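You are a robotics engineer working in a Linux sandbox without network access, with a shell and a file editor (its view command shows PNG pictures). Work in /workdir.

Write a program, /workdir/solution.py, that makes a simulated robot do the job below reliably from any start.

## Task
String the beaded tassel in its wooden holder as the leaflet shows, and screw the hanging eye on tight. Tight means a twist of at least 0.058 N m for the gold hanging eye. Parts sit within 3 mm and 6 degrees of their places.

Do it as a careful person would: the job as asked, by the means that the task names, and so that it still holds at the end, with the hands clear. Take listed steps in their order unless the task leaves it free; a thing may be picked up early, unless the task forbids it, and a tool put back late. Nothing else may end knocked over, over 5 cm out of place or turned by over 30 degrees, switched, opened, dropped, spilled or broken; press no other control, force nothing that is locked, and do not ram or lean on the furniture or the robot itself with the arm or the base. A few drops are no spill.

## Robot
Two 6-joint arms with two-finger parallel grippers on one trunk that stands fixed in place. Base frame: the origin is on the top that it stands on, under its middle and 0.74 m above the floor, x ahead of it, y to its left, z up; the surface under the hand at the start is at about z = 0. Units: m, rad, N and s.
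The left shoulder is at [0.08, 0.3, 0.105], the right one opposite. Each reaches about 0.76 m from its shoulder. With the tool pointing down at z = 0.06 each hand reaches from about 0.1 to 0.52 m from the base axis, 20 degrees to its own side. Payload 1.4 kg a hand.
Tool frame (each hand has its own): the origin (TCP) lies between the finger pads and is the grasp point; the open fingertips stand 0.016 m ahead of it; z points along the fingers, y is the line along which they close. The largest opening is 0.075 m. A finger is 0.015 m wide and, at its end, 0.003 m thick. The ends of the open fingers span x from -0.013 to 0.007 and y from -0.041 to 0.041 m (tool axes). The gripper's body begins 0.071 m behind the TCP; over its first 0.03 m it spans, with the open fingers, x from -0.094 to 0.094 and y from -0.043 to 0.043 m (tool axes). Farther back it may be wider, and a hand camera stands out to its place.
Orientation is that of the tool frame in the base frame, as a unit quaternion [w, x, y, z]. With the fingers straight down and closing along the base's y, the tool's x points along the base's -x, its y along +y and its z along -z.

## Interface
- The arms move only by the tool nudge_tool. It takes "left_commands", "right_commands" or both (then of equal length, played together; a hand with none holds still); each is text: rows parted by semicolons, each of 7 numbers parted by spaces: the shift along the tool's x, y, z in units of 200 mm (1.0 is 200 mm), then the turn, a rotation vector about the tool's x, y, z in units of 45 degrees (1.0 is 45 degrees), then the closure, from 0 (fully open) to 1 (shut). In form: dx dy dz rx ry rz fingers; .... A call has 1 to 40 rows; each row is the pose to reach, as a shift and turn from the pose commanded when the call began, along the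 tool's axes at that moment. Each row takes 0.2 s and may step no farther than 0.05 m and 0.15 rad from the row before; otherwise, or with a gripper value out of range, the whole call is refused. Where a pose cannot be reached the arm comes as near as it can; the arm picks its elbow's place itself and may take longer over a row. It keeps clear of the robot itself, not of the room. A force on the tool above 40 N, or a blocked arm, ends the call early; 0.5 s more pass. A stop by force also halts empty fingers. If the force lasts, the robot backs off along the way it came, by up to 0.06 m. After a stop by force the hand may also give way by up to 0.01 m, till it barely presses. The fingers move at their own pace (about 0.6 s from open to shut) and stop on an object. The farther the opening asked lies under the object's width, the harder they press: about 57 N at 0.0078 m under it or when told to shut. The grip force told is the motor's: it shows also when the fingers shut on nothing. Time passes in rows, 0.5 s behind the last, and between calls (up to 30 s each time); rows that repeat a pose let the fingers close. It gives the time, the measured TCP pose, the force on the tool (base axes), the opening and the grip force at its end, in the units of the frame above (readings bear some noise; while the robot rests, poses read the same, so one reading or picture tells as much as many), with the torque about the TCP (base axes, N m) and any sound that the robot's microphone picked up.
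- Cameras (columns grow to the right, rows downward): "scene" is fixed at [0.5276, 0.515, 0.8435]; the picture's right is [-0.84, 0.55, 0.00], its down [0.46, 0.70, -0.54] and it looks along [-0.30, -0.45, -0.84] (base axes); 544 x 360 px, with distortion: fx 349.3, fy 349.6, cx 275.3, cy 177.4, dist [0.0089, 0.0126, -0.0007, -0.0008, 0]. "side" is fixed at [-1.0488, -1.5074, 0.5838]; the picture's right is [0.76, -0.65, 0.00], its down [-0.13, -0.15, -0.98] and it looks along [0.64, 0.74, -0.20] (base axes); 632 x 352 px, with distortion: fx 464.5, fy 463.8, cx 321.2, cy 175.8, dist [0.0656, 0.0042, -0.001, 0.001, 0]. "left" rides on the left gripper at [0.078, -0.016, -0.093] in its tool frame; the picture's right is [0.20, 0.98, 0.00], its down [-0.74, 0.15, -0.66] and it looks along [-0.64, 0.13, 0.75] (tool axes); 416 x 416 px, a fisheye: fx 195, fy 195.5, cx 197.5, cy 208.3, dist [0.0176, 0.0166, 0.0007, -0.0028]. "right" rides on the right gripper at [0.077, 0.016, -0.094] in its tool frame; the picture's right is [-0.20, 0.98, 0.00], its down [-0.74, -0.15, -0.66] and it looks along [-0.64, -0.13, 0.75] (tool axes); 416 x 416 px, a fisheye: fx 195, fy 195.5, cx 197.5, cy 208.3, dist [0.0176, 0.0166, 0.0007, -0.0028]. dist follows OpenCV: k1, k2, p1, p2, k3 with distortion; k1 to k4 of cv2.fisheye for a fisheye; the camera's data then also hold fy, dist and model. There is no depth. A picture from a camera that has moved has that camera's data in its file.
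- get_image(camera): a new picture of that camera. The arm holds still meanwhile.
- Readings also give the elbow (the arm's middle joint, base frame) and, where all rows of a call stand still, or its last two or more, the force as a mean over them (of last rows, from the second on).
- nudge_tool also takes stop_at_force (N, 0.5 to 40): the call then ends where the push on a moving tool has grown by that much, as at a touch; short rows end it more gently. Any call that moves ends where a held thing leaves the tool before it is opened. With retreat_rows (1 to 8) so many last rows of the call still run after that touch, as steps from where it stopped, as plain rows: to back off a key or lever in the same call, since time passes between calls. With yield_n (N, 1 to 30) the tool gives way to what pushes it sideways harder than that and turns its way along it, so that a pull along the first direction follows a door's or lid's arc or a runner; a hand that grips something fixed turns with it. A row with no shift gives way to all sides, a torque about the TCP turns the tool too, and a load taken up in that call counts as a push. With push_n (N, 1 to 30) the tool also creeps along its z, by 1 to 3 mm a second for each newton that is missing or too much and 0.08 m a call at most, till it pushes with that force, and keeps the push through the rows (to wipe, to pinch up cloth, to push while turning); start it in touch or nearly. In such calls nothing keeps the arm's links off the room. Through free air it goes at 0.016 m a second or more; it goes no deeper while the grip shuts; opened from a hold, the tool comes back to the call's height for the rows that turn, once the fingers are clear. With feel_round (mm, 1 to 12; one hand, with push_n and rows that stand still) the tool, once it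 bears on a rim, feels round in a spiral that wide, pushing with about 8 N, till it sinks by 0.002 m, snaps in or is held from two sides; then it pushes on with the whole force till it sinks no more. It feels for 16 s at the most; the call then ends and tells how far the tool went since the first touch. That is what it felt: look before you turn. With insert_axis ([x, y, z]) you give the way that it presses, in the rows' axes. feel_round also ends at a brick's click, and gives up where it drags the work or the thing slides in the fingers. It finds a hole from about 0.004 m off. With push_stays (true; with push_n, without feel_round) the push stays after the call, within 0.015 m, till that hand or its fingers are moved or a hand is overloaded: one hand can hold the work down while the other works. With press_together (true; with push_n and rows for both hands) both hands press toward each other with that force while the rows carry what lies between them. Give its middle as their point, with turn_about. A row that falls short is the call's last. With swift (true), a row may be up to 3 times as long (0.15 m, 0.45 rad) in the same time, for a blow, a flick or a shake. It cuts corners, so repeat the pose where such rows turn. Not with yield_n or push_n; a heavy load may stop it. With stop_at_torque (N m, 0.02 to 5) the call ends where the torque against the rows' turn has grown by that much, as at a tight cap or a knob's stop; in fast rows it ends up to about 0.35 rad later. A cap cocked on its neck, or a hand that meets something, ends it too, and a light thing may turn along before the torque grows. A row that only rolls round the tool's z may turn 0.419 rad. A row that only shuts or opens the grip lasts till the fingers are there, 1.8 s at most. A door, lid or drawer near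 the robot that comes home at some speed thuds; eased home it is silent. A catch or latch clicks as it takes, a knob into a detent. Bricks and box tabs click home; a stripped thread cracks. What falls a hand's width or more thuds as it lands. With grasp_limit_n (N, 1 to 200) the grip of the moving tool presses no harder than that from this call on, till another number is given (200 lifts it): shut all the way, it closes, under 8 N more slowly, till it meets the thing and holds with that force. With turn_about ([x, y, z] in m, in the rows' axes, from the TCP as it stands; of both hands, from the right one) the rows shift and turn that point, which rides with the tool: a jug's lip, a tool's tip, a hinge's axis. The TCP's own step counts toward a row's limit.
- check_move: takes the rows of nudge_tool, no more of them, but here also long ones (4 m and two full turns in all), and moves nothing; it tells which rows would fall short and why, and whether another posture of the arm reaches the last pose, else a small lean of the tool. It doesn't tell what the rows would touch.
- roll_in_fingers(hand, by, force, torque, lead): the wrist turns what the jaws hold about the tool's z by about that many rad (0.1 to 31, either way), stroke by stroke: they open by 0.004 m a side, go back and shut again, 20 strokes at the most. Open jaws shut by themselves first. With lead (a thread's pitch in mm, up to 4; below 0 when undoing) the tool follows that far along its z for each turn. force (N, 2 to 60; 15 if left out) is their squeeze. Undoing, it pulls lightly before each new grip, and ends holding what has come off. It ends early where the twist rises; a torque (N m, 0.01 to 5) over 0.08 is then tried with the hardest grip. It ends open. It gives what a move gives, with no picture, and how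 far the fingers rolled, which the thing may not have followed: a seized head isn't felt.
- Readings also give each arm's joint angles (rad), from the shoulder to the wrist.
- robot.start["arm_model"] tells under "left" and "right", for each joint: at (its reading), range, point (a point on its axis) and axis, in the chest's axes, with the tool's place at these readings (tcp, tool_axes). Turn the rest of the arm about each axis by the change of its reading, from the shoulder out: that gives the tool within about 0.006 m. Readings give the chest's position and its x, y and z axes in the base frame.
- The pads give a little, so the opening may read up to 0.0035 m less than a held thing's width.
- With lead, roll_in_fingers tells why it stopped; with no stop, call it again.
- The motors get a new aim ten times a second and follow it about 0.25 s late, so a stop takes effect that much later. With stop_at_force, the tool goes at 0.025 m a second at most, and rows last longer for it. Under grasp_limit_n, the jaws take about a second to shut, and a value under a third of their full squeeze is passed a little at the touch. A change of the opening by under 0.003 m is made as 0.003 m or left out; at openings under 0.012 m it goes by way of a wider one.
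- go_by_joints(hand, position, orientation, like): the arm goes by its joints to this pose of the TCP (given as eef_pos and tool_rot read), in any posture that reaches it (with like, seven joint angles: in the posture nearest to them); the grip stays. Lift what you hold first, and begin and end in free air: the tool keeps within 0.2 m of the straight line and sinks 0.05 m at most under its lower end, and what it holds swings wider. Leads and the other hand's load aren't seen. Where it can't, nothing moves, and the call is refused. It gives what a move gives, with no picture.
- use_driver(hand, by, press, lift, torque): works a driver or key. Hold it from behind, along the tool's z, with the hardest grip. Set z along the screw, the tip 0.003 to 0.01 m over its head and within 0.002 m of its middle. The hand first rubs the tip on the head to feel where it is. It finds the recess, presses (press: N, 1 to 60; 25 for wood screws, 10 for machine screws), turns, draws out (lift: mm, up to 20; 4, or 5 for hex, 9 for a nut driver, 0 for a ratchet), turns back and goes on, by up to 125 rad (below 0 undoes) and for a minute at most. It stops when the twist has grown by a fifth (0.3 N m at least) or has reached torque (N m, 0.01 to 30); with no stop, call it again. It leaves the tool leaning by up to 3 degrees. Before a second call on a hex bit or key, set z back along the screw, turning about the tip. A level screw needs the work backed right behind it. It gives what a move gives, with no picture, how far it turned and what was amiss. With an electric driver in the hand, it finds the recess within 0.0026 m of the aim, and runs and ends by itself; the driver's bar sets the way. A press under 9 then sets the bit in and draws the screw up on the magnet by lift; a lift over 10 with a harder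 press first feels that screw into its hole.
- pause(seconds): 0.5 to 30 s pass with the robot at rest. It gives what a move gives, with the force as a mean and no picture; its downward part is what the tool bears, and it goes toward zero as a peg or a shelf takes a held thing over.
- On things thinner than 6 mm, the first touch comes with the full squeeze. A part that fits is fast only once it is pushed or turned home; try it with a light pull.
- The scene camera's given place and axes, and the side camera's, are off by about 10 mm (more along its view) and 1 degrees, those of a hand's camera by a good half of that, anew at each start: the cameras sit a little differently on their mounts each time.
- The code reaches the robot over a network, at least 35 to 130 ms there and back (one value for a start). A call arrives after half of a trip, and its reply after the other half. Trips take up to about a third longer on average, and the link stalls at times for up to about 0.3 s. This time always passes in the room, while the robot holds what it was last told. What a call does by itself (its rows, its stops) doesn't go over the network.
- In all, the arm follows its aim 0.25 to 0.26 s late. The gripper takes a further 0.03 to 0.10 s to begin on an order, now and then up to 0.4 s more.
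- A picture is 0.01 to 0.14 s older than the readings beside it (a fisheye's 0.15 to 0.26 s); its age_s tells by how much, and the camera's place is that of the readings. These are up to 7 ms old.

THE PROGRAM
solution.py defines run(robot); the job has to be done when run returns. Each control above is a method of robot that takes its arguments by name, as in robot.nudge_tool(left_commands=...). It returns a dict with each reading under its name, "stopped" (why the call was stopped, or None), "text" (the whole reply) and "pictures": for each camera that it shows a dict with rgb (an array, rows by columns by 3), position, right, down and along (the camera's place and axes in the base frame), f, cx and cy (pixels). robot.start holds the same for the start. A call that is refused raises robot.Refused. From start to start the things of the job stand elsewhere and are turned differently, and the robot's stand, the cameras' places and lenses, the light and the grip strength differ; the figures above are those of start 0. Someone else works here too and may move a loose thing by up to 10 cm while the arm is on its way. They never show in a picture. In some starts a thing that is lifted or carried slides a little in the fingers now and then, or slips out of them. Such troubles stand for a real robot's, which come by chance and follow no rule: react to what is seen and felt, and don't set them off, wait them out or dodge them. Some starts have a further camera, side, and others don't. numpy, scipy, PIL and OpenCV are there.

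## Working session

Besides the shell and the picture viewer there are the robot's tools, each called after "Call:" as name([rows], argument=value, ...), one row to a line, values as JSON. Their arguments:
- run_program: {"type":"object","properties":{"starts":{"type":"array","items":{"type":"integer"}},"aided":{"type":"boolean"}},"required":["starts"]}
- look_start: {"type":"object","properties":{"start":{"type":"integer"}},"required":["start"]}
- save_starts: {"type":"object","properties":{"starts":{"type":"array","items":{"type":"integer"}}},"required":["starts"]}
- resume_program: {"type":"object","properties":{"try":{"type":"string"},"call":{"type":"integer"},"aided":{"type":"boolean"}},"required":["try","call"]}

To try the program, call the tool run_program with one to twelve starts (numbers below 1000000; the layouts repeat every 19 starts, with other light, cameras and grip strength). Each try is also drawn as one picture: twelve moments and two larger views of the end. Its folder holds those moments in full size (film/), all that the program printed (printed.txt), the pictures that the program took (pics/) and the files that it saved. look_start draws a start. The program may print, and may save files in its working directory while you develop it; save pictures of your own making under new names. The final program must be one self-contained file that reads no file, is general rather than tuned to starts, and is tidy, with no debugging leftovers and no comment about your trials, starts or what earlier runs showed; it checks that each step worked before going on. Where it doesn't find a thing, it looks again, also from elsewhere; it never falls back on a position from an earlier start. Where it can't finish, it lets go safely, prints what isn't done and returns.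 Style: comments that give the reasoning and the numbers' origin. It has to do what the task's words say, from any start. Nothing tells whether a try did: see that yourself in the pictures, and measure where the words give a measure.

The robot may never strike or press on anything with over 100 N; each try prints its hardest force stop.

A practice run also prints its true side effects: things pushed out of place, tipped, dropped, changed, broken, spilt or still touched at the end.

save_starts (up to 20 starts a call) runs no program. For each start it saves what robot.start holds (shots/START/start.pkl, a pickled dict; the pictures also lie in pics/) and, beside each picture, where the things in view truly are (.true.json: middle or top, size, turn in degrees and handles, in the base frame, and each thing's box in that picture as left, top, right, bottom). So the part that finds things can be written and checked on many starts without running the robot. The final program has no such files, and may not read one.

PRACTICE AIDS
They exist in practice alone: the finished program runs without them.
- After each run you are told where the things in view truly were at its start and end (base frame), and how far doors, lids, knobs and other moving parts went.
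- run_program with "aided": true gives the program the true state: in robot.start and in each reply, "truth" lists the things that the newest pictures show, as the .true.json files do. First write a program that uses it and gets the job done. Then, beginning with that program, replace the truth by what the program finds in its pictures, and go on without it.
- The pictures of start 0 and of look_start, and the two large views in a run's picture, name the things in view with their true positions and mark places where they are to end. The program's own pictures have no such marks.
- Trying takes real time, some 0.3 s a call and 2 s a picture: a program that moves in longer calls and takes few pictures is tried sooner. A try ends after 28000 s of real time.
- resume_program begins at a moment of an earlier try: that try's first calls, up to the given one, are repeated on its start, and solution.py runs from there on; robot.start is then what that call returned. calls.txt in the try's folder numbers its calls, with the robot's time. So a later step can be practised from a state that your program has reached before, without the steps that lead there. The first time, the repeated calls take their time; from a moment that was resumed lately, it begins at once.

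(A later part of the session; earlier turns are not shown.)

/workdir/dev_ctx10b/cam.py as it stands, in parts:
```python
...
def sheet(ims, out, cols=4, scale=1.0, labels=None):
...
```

Call:
run_program(starts=[137,521,124,125,126,127,128,129,130,131,132,133])

```text
start 137: the program ran to its end; ended at 939 s after 665 calls; force stops 0; side effects: none; picture: runs/066_start137/film.png
truly, at the start (base frame, m): red tassel skirt middle [0.437, -0.162, 0.099], turned 138.0 degrees; gold bell cap middle [0.254, 0.146, 0.008], turned 66.0 degrees; red cord mould middle [0.15, -0.049, 0.012], turned 171.0 degrees; gold spacer ring middle [0.393, -0.301, 0.005], turned -31.0 degrees; green bead middle [0.313, 0.254, 0.011], turned 133.0 degrees; gold spacer ring middle [0.333, 0.17, 0.005], turned 31.0 degrees; white bead middle [0.366, -0.24, 0.009], turned -1.0 degrees; black bead middle [0.178, 0.258, 0.008], turned -153.0 degrees; gold hanging eye middle [0.398, -0.094, 0.009], turned -76.0 degrees; beaded tassel leaflet middle [0.646, -0.051, 0.133], turned -90.0 degrees
truly, at the end (base frame, m): red tassel skirt middle [0.317, 0.0, 0.107], turned 171.0 degrees; gold bell cap middle [0.317, 0.0, 0.094], turned 57.0 degrees; red cord mould middle [0.318, 0.0, 0.114], turned 153.0 degrees; gold spacer ring middle [0.317, 0.0, 0.16], turned 22.0 degrees; green bead middle [0.317, 0.0, 0.145], turned 94.0 degrees; gold spacer ring middle [0.317, 0.0, 0.13], turned 30.0 degrees; white bead middle [0.317, 0.0, 0.174], turned 38.0 degrees; black bead middle [0.317, 0.0, 0.19], turned 178.0 degrees; gold hanging eye middle [0.317, -0.001, 0.214], turned -46.0 degrees
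The tassel is strung and its eye is tight.

start 521: the program ran to its end; ended at 982 s after 722 calls; force stops 0; side effects: none; picture: runs/066_start521/film.png
truly, at the start (base frame, m): red tassel skirt middle [0.299, 0.393, 0.099], turned 120.0 degrees; gold bell cap middle [0.238, 0.279, 0.008], turned -16.0 degrees; red cord mould middle [0.303, 0.29, 0.012], turned -121.0 degrees; gold spacer ring middle [0.237, 0.036, 0.005], turned 97.0 degrees; green bead middle [0.393, 0.342, 0.011], turned 144.0 degrees; gold spacer ring middle [0.282, 0.454, 0.005], turned 69.0 degrees; white bead middle [0.107, 0.18, 0.009], turned -49.0 degrees; black bead middle [0.393, 0.063, 0.008], turned -9.0 degrees; gold hanging eye middle [0.321, 0.012, 0.009], turned -57.0 degrees; beaded tassel leaflet middle [0.579, 0.09, 0.133], turned -95.0 degrees
truly, at the end (base frame, m): red tassel skirt middle [0.318, 0.15, 0.107], turned 60.0 degrees; gold bell cap middle [0.318, 0.15, 0.094], turned -78.0 degrees; red cord mould middle [0.317, 0.15, 0.114], turned -161.0 degrees; gold spacer ring middle [0.317, 0.15, 0.16], turned 116.0 degrees; green bead middle [0.317, 0.15, 0.145], turned 94.0 degrees; gold spacer ring middle [0.317, 0.15, 0.13], turned -13.0 degrees; white bead middle [0.317, 0.15, 0.174], turned -127.0 degrees; black bead middle [0.317, 0.15, 0.19], turned -2.0 degrees; gold hanging eye middle [0.318, 0.15, 0.214], turned -23.0 degrees; beaded tassel leaflet middle [0.579, 0.09, 0.133], turned -95.0 degrees
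The tassel is strung and its eye is tight.

start 124: the program ran to its end; ended at 978 s after 768 calls; force stops 0; side effects: none; picture: runs/066_start124/film.png
truly, at the start (base frame, m): red tassel skirt middle [0.08, -0.023, 0.099], turned 85.0 degrees; gold bell cap middle [0.399, -0.024, 0.008], turned -17.0 degrees; red cord mould middle [0.336, -0.236, 0.012], turned 163.0 degrees; gold spacer ring middle [0.199, -0.197, 0.005], turned 86.0 degrees; green bead middle [0.297, 0.221, 0.011], turned 159.0 degrees; gold spacer ring middle [0.276, 0.155, 0.005], turned -41.0 degrees; white bead middle [0.197, -0.125, 0.009], turned 27.0 degrees; black bead middle [0.41, 0.316, 0.008], turned 159.0 degrees; gold hanging eye middle [0.488, -0.274, 0.009], turned 83.0 degrees; beaded tassel leaflet middle [0.635, -0.107, 0.133], turned -88.0 degrees
truly, at the end (base frame, m): red tassel skirt middle [0.318, 0.0, 0.107], turned 60.0 degrees; gold bell cap middle [0.317, 0.0, 0.094], turned -22.0 degrees; red cord mould middle [0.318, 0.001, 0.114], turned -145.0 degrees; gold spacer ring middle [0.318, 0.001, 0.16], turned 110.0 degrees; green bead middle [0.318, 0.001, 0.145], turned 131.0 degrees; gold spacer ring middle [0.318, 0.001, 0.13], turned -44.0 degrees; white bead middle [0.318, 0.001, 0.174], turned 49.0 degrees; black bead middle [0.318, 0.001, 0.19], turned 30.0 degrees; gold hanging eye middle [0.318, 0.0, 0.214], turned 77.0 degrees
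The tassel is strung and its eye is tight.

start 125: the program ran to its end; ended at 906 s after 627 calls; force stops 0; side effects: none; picture: runs/066_start125/film.png
truly, at the start (base frame, m): red tassel skirt middle [0.207, -0.054, 0.099], turned -50.0 degrees; gold bell cap middle [0.372, 0.111, 0.008], turned 14.0 degrees; red cord mould middle [0.296, 0.12, 0.012], turned 41.0 degrees; gold spacer ring middle [0.424, -0.234, 0.005], turned -116.0 degrees; green bead middle [0.22, 0.002, 0.011], turned 174.0 degrees; gold spacer ring middle [0.1, 0.01, 0.005], turned 142.0 degrees; white bead middle [0.421, 0.013, 0.009], turned -50.0 degrees; black bead middle [0.312, 0.303, 0.008], turned 95.0 degrees; gold hanging eye middle [0.453, -0.164, 0.009], turned -7.0 degrees; beaded tassel leaflet middle [0.641, -0.05, 0.133], turned -90.0 degrees
truly, at the end (base frame, m): red tassel skirt middle [0.318, -0.05, 0.107], turned -59.0 degrees; gold bell cap middle [0.317, -0.05, 0.094], turned 17.0 degrees; red cord mould middle [0.317, -0.05, 0.114], turned 31.0 degrees; gold spacer ring middle [0.317, -0.05, 0.16], turned -66.0 degrees; green bead middle [0.317, -0.05, 0.146], turned 162.0 degrees; gold spacer ring middle [0.317, -0.05, 0.131], turned -96.0 degrees; white bead middle [0.317, -0.05, 0.174], turned -61.0 degrees; black bead middle [0.317, -0.05, 0.19], turned 56.0 degrees; gold hanging eye middle [0.318, -0.05, 0.214], turned 141.0 degrees
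The tassel is strung and its eye is tight.

start 126: the program ran to its end; ended at 1033 s after 787 calls; force stops 0; side effects: none; picture: runs/066_start126/film.png
truly, at the start (base frame, m): red tassel skirt middle [0.368, 0.339, 0.099], turned -4.0 degrees; gold bell cap middle [0.329, 0.186, 0.008], turned -153.0 degrees; red cord mould middle [0.259, -0.297, 0.012], turned 35.0 degrees; gold spacer ring middle [0.133, 0.136, 0.005], turned -42.0 degrees; green bead middle [0.355, -0.097, 0.011], turned 61.0 degrees; gold spacer ring middle [0.239, 0.155, 0.005], turned 128.0 degrees; white bead middle [0.382, -0.007, 0.009], turned 63.0 degrees; black bead middle [0.172, 0.273, 0.008], turned 156.0 degrees; gold hanging eye middle [0.289, -0.17, 0.009], turned -99.0 degrees; beaded tassel leaflet middle [0.581, -0.011, 0.133], turned -71.0 degrees
truly, at the end (base frame, m): red tassel skirt middle [0.317, 0.05, 0.107], turned -63.0 degrees; gold bell cap middle [0.317, 0.051, 0.094], turned 174.0 degrees; red cord mould middle [0.318, 0.051, 0.114], turned 99.0 degrees; gold spacer ring middle [0.318, 0.051, 0.16], turned -80.0 degrees; green bead middle [0.318, 0.051, 0.145], turned 63.0 degrees; gold spacer ring middle [0.317, 0.051, 0.13], turned 108.0 degrees; white bead middle [0.318, 0.051, 0.174], turned 75.0 degrees; black bead middle [0.318, 0.051, 0.19], turned 91.0 degrees; gold hanging eye middle [0.318, 0.05, 0.214], turned -48.0 degrees
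The tassel is strung and its eye is tight.

start 127: the program ran to its end; ended at 907 s after 677 calls; force stops 0; side effects: none; picture: runs/066_start127/film.png
truly, at the start (base frame, m): red tassel skirt middle [0.313, 0.385, 0.099], turned 164.0 degrees; gold bell cap middle [0.227, 0.246, 0.008], turned 11.0 degrees; red cord mould middle [0.387, -0.032, 0.012], turned -158.0 degrees; gold spacer ring middle [0.083, -0.096, 0.005], turned 37.0 degrees; green bead middle [0.201, 0.173, 0.011], turned -91.0 degrees; gold spacer ring middle [0.358, 0.303, 0.005], turned -137.0 degrees; white bead middle [0.231, 0.055, 0.009], turned -47.0 degrees; black bead middle [0.317, 0.164, 0.008], turned 76.0 degrees; gold hanging eye middle [0.338, -0.126, 0.009], turned -158.0 degrees; beaded tassel leaflet middle [0.561, 0.161, 0.133], turned -91.0 degrees
truly, at the end (base frame, m): red tassel skirt middle [0.317, 0.05, 0.107], turned 98.0 degrees; gold bell cap middle [0.317, 0.05, 0.094], turned -38.0 degrees; red cord mould middle [0.317, 0.05, 0.114], turned -156.0 degrees; gold spacer ring middle [0.317, 0.051, 0.16], turned 96.0 degrees; green bead middle [0.317, 0.051, 0.145], turned -117.0 degrees; gold spacer ring middle [0.317, 0.05, 0.13], turned 176.0 degrees; white bead middle [0.317, 0.051, 0.174], turned -69.0 degrees; black bead middle [0.317, 0.051, 0.19], turned 46.0 degrees; gold hanging eye middle [0.317, 0.05, 0.214], turned 67.0 degrees; beaded tassel leaflet middle [0.561, 0.161, 0.133], turned -91.0 degrees
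The tassel is strung and its eye is tight.

start 128: the program ran to its end; ended at 994 s after 790 calls; force stops 0; side effects: none; picture: runs/066_start128/film.png
truly, at the start (base frame, m): red tassel skirt middle [0.407, -0.216, 0.099], turned -144.0 degrees; gold bell cap middle [0.284, -0.205, 0.008], turned -17.0 degrees; red cord mould middle [0.403, 0.108, 0.012], turned -16.0 degrees; gold spacer ring middle [0.149, -0.231, 0.005], turned -36.0 degrees; green bead middle [0.184, 0.134, 0.011], turned -12.0 degrees; gold spacer ring middle [0.26, 0.25, 0.005], turned 50.0 degrees; white bead middle [0.271, 0.152, 0.009], turned 103.0 degrees; black bead middle [0.402, 0.175, 0.008], turned -35.0 degrees; gold hanging eye middle [0.311, -0.084, 0.009], turned -95.0 degrees; beaded tassel leaflet middle [0.591, 0.14, 0.133], turned -83.0 degrees
truly, at the end (base frame, m): red tassel skirt middle [0.317, 0.05, 0.107], turned -134.0 degrees; gold bell cap middle [0.318, 0.049, 0.094], turned 2.0 degrees; red cord mould middle [0.318, 0.05, 0.114], turned -35.0 degrees; gold spacer ring middle [0.317, 0.05, 0.16], turned 43.0 degrees; green bead middle [0.317, 0.05, 0.145], turned -27.0 degrees; gold spacer ring middle [0.318, 0.05, 0.13], turned 1.0 degrees; white bead middle [0.318, 0.05, 0.174], turned 94.0 degrees; black bead middle [0.317, 0.049, 0.19], turned 134.0 degrees; gold hanging eye middle [0.318, 0.05, 0.214], turned -29.0 degrees; beaded tassel leaflet middle [0.591, 0.14, 0.133], turned -83.0 degrees
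The tassel is strung and its eye is tight.

start 129: the program ran to its end; ended at 865 s after 645 calls; force stops 0; side effects: none; picture: runs/066_start129/film.png
truly, at the start (base frame, m): red tassel skirt middle [0.321, 0.201, 0.099], turned -10.0 degrees; gold bell cap middle [0.246, 0.15, 0.008], turned 111.0 degrees; red cord mould middle [0.357, 0.026, 0.012], turned 160.0 degrees; gold spacer ring middle [0.258, -0.216, 0.005], turned -61.0 degrees; green bead middle [0.175, 0.19, 0.011], turned 65.0 degrees; gold spacer ring middle [0.235, 0.33, 0.005], turned 40.0 degrees; white bead middle [0.22, -0.045, 0.009], turned 37.0 degrees; black bead middle [0.412, 0.015, 0.008], turned -99.0 degrees; gold hanging eye middle [0.298, -0.09, 0.009], turned 85.0 degrees; beaded tassel leaflet middle [0.583, -0.035, 0.133], turned -87.0 degrees
truly, at the end (base frame, m): red tassel skirt middle [0.267, 0.05, 0.107], turned -27.0 degrees; gold bell cap middle [0.267, 0.051, 0.094], turned 119.0 degrees; red cord mould middle [0.268, 0.05, 0.114], turned 174.0 degrees; gold spacer ring middle [0.267, 0.051, 0.13], turned -29.0 degrees; green bead middle [0.268, 0.05, 0.145], turned 51.0 degrees; gold spacer ring middle [0.268, 0.05, 0.16], turned -29.0 degrees; white bead middle [0.268, 0.05, 0.174], turned 60.0 degrees; black bead middle [0.268, 0.05, 0.19], turned -86.0 degrees; gold hanging eye middle [0.267, 0.05, 0.214], turned 105.0 degrees
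The tassel is strung and its eye is tight.

start 130: the program ran to its end; ended at 1012 s after 757 calls; force stops 0; side effects: none; picture: runs/066_start130/film.png
truly, at the start (base frame, m): red tassel skirt middle [0.203, -0.117, 0.099], turned -79.0 degrees; gold bell cap middle [0.42, -0.228, 0.008], turned 75.0 degrees; red cord mould middle [0.118, 0.022, 0.012], turned 76.0 degrees; gold spacer ring middle [0.476, -0.302, 0.005], turned 22.0 degrees; green bead middle [0.196, 0.098, 0.011], turned 18.0 degrees; gold spacer ring middle [0.347, -0.009, 0.005], turned 158.0 degrees; white bead middle [0.337, -0.071, 0.009], turned 124.0 degrees; black bead middle [0.266, 0.185, 0.008], turned -40.0 degrees; gold hanging eye middle [0.18, -0.043, 0.009], turned -52.0 degrees; beaded tassel leaflet middle [0.587, 0.032, 0.133], turned -91.0 degrees
truly, at the end (base frame, m): red tassel skirt middle [0.268, 0.0, 0.107], turned -89.0 degrees; gold bell cap middle [0.268, -0.001, 0.094], turned 106.0 degrees; red cord mould middle [0.269, -0.001, 0.114], turned 33.0 degrees; gold spacer ring middle [0.268, -0.001, 0.13], turned 64.0 degrees; green bead middle [0.268, -0.001, 0.145], turned 19.0 degrees; gold spacer ring middle [0.268, -0.001, 0.16], turned 109.0 degrees; white bead middle [0.268, -0.001, 0.174], turned 128.0 degrees; black bead middle [0.269, -0.001, 0.19], turned -76.0 degrees; gold hanging eye middle [0.268, -0.001, 0.214], turned -47.0 degrees
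Setback: the gold bell cap slipped out of the right hand
The tassel is strung and its eye is tight.

start 131: the program ran to its end; ended at 986 s after 719 calls; force stops 0; side effects: none; picture: runs/066_start131/film.png
truly, at the start (base frame, m): red tassel skirt middle [0.247, 0.072, 0.099], turned 12.0 degrees; gold bell cap middle [0.294, -0.35, 0.008], turned 93.0 degrees; red cord mould middle [0.431, -0.044, 0.012], turned -147.0 degrees; gold spacer ring middle [0.403, -0.103, 0.005], turned 135.0 degrees; green bead middle [0.232, -0.065, 0.011], turned -161.0 degrees; gold spacer ring middle [0.292, 0.229, 0.005], turned 9.0 degrees; white bead middle [0.239, -0.237, 0.009], turned 126.0 degrees; black bead middle [0.327, 0.076, 0.008], turned 101.0 degrees; gold hanging eye middle [0.141, -0.175, 0.009], turned -162.0 degrees; beaded tassel leaflet middle [0.595, 0.024, 0.133], turned -83.0 degrees
truly, at the end (base frame, m): red tassel skirt middle [0.316, -0.05, 0.107], turned -7.0 degrees; gold bell cap middle [0.316, -0.05, 0.094], turned 157.0 degrees; red cord mould middle [0.316, -0.05, 0.114], turned -135.0 degrees; gold spacer ring middle [0.316, -0.05, 0.13], turned 158.0 degrees; green bead middle [0.317, -0.05, 0.145], turned -148.0 degrees; gold spacer ring middle [0.316, -0.05, 0.16], turned -24.0 degrees; white bead middle [0.316, -0.05, 0.174], turned 173.0 degrees; black bead middle [0.316, -0.05, 0.19], turned -47.0 degrees; gold hanging eye middle [0.316, -0.049, 0.214], turned 68.0 degrees
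The tassel is strung and its eye is tight.

start 132: the program ran to its end; ended at 959 s after 723 calls; force stops 0; side effects: none; picture: runs/066_start132/film.png
truly, at the start (base frame, m): red tassel skirt middle [0.196, 0.058, 0.099], turned 40.0 degrees; gold bell cap middle [0.403, 0.172, 0.008], turned -121.0 degrees; red cord mould middle [0.204, 0.126, 0.012], turned -99.0 degrees; gold spacer ring middle [0.341, -0.108, 0.005], turned -110.0 degrees; green bead middle [0.146, 0.227, 0.011], turned -124.0 degrees; gold spacer ring middle [0.376, 0.275, 0.005], turned -113.0 degrees; white bead middle [0.367, -0.236, 0.009], turned -154.0 degrees; black bead middle [0.422, 0.042, 0.008], turned -1.0 degrees; gold hanging eye middle [0.194, -0.078, 0.009], turned 67.0 degrees; beaded tassel leaflet middle [0.574, -0.065, 0.133], turned -84.0 degrees
truly, at the end (base frame, m): red tassel skirt middle [0.317, 0.05, 0.107], turned 49.0 degrees; gold bell cap middle [0.318, 0.05, 0.094], turned -151.0 degrees; red cord mould middle [0.317, 0.05, 0.114], turned -92.0 degrees; gold spacer ring middle [0.317, 0.05, 0.13], turned -114.0 degrees; green bead middle [0.317, 0.05, 0.145], turned -172.0 degrees; gold spacer ring middle [0.317, 0.05, 0.16], turned -155.0 degrees; white bead middle [0.317, 0.05, 0.174], turned -108.0 degrees; black bead middle [0.317, 0.05, 0.19], turned 19.0 degrees; gold hanging eye middle [0.318, 0.05, 0.214], turned -30.0 degrees; beaded tassel leaflet middle [0.574, -0.065, 0.133], turned -84.0 degrees
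The tassel is strung and its eye is tight.

start 133: the program ran to its end; ended at 1017 s after 789 calls; force stops 0; side effects: none; picture: runs/066_start133/film.png
truly, at the start (base frame, m): red tassel skirt middle [0.459, 0.392, 0.099], turned 91.0 degrees; gold bell cap middle [0.211, -0.203, 0.008], turned -31.0 degrees; red cord mould middle [0.362, -0.237, 0.012], turned 18.0 degrees; gold spacer ring middle [0.289, -0.17, 0.005], turned 154.0 degrees; green bead middle [0.315, -0.117, 0.011], turned 65.0 degrees; gold spacer ring middle [0.381, 0.145, 0.005], turned -40.0 degrees; white bead middle [0.269, 0.218, 0.009], turned -179.0 degrees; black bead middle [0.388, 0.2, 0.008], turned 169.0 degrees; gold hanging eye middle [0.21, 0.034, 0.009], turned 117.0 degrees; beaded tassel leaflet middle [0.624, 0.159, 0.133], turned -92.0 degrees
truly, at the end (base frame, m): red tassel skirt middle [0.318, 0.05, 0.107], turned 44.0 degrees; gold bell cap middle [0.319, 0.05, 0.094], turned 9.0 degrees; red cord mould middle [0.318, 0.05, 0.114], turned 63.0 degrees; gold spacer ring middle [0.318, 0.05, 0.13], turned 175.0 degrees; green bead middle [0.318, 0.05, 0.145], turned 85.0 degrees; gold spacer ring middle [0.318, 0.05, 0.16], turned 77.0 degrees; white bead middle [0.318, 0.05, 0.174], turned 167.0 degrees; black bead middle [0.318, 0.05, 0.19], turned -113.0 degrees; gold hanging eye middle [0.318, 0.05, 0.214], turned 77.0 degrees; beaded tassel leaflet middle [0.624, 0.159, 0.133], turned -92.0 degrees
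Setback: the gold spacer ring slipped out of the left hand
Setback: the white bead missed the rod
The tassel is strung and its eye is tight.
```

```bash
cd /workdir; cmp solution.py runs/066_start133/solution.py && cmp solution.py solution_063.py.bak && echo "solution.py is the version that ran"; cd dev; python3 - <<'EOF'
import glob
from cam import sheet
S=[137,521]+list(range(124,134))
sheet([sorted(glob.glob(f'/workdir/runs/066_start{s}/film/*.png'))[-1] for s in S],'/workdir/v/a.png',3,0.9,S)
EOF
cat ../runs/066_start*/printed.txt | sort | uniq -c
```

```text
solution.py is the version that ran
      1 Setback: the gold bell cap slipped out of the right hand
      1 Setback: the gold spacer ring slipped out of the left hand
      1 Setback: the white bead missed the rod
     12 The tassel is strung and its eye is tight.
```

View /workdir/v/a.png

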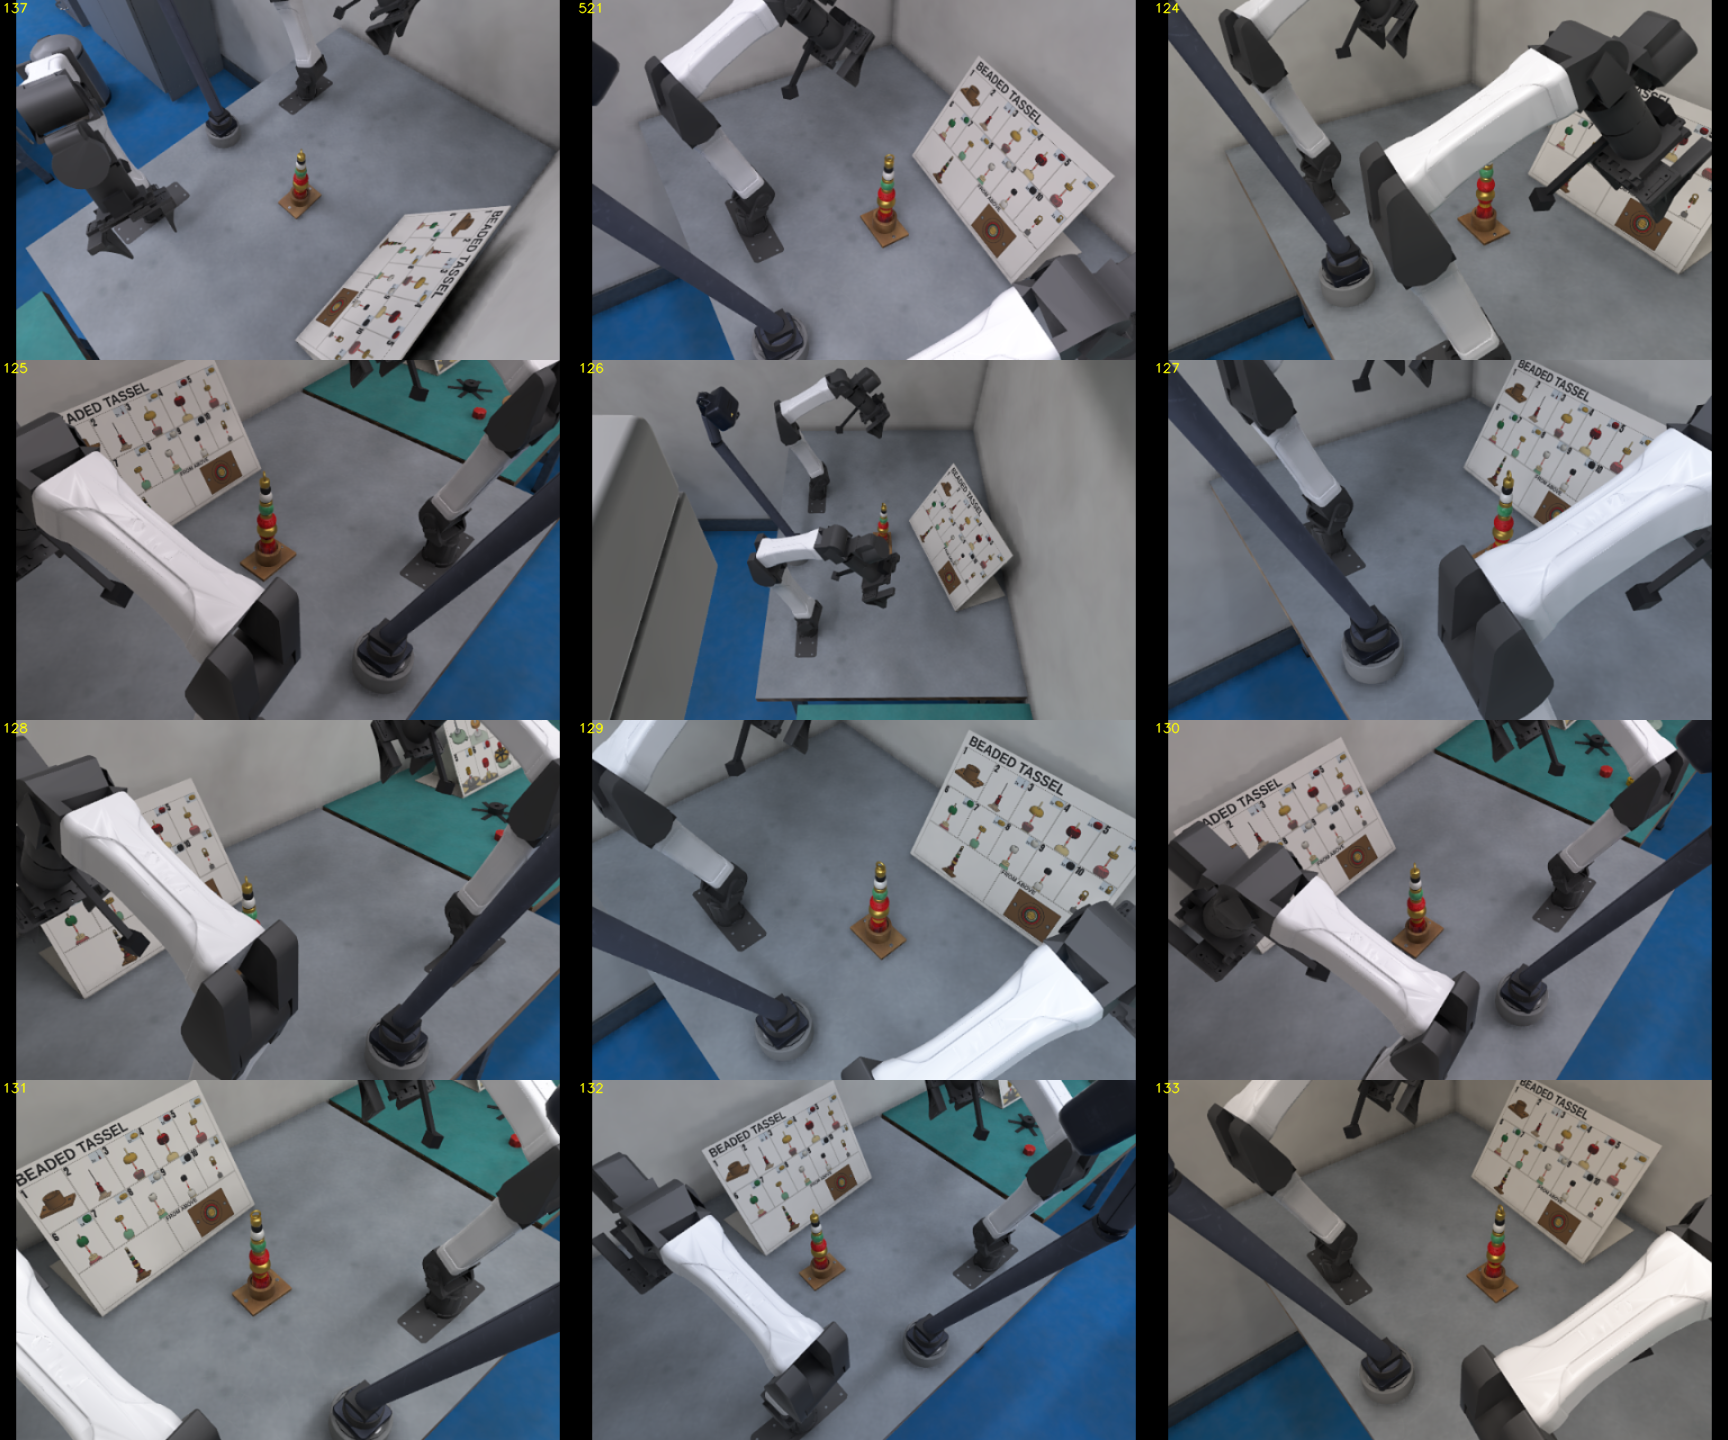

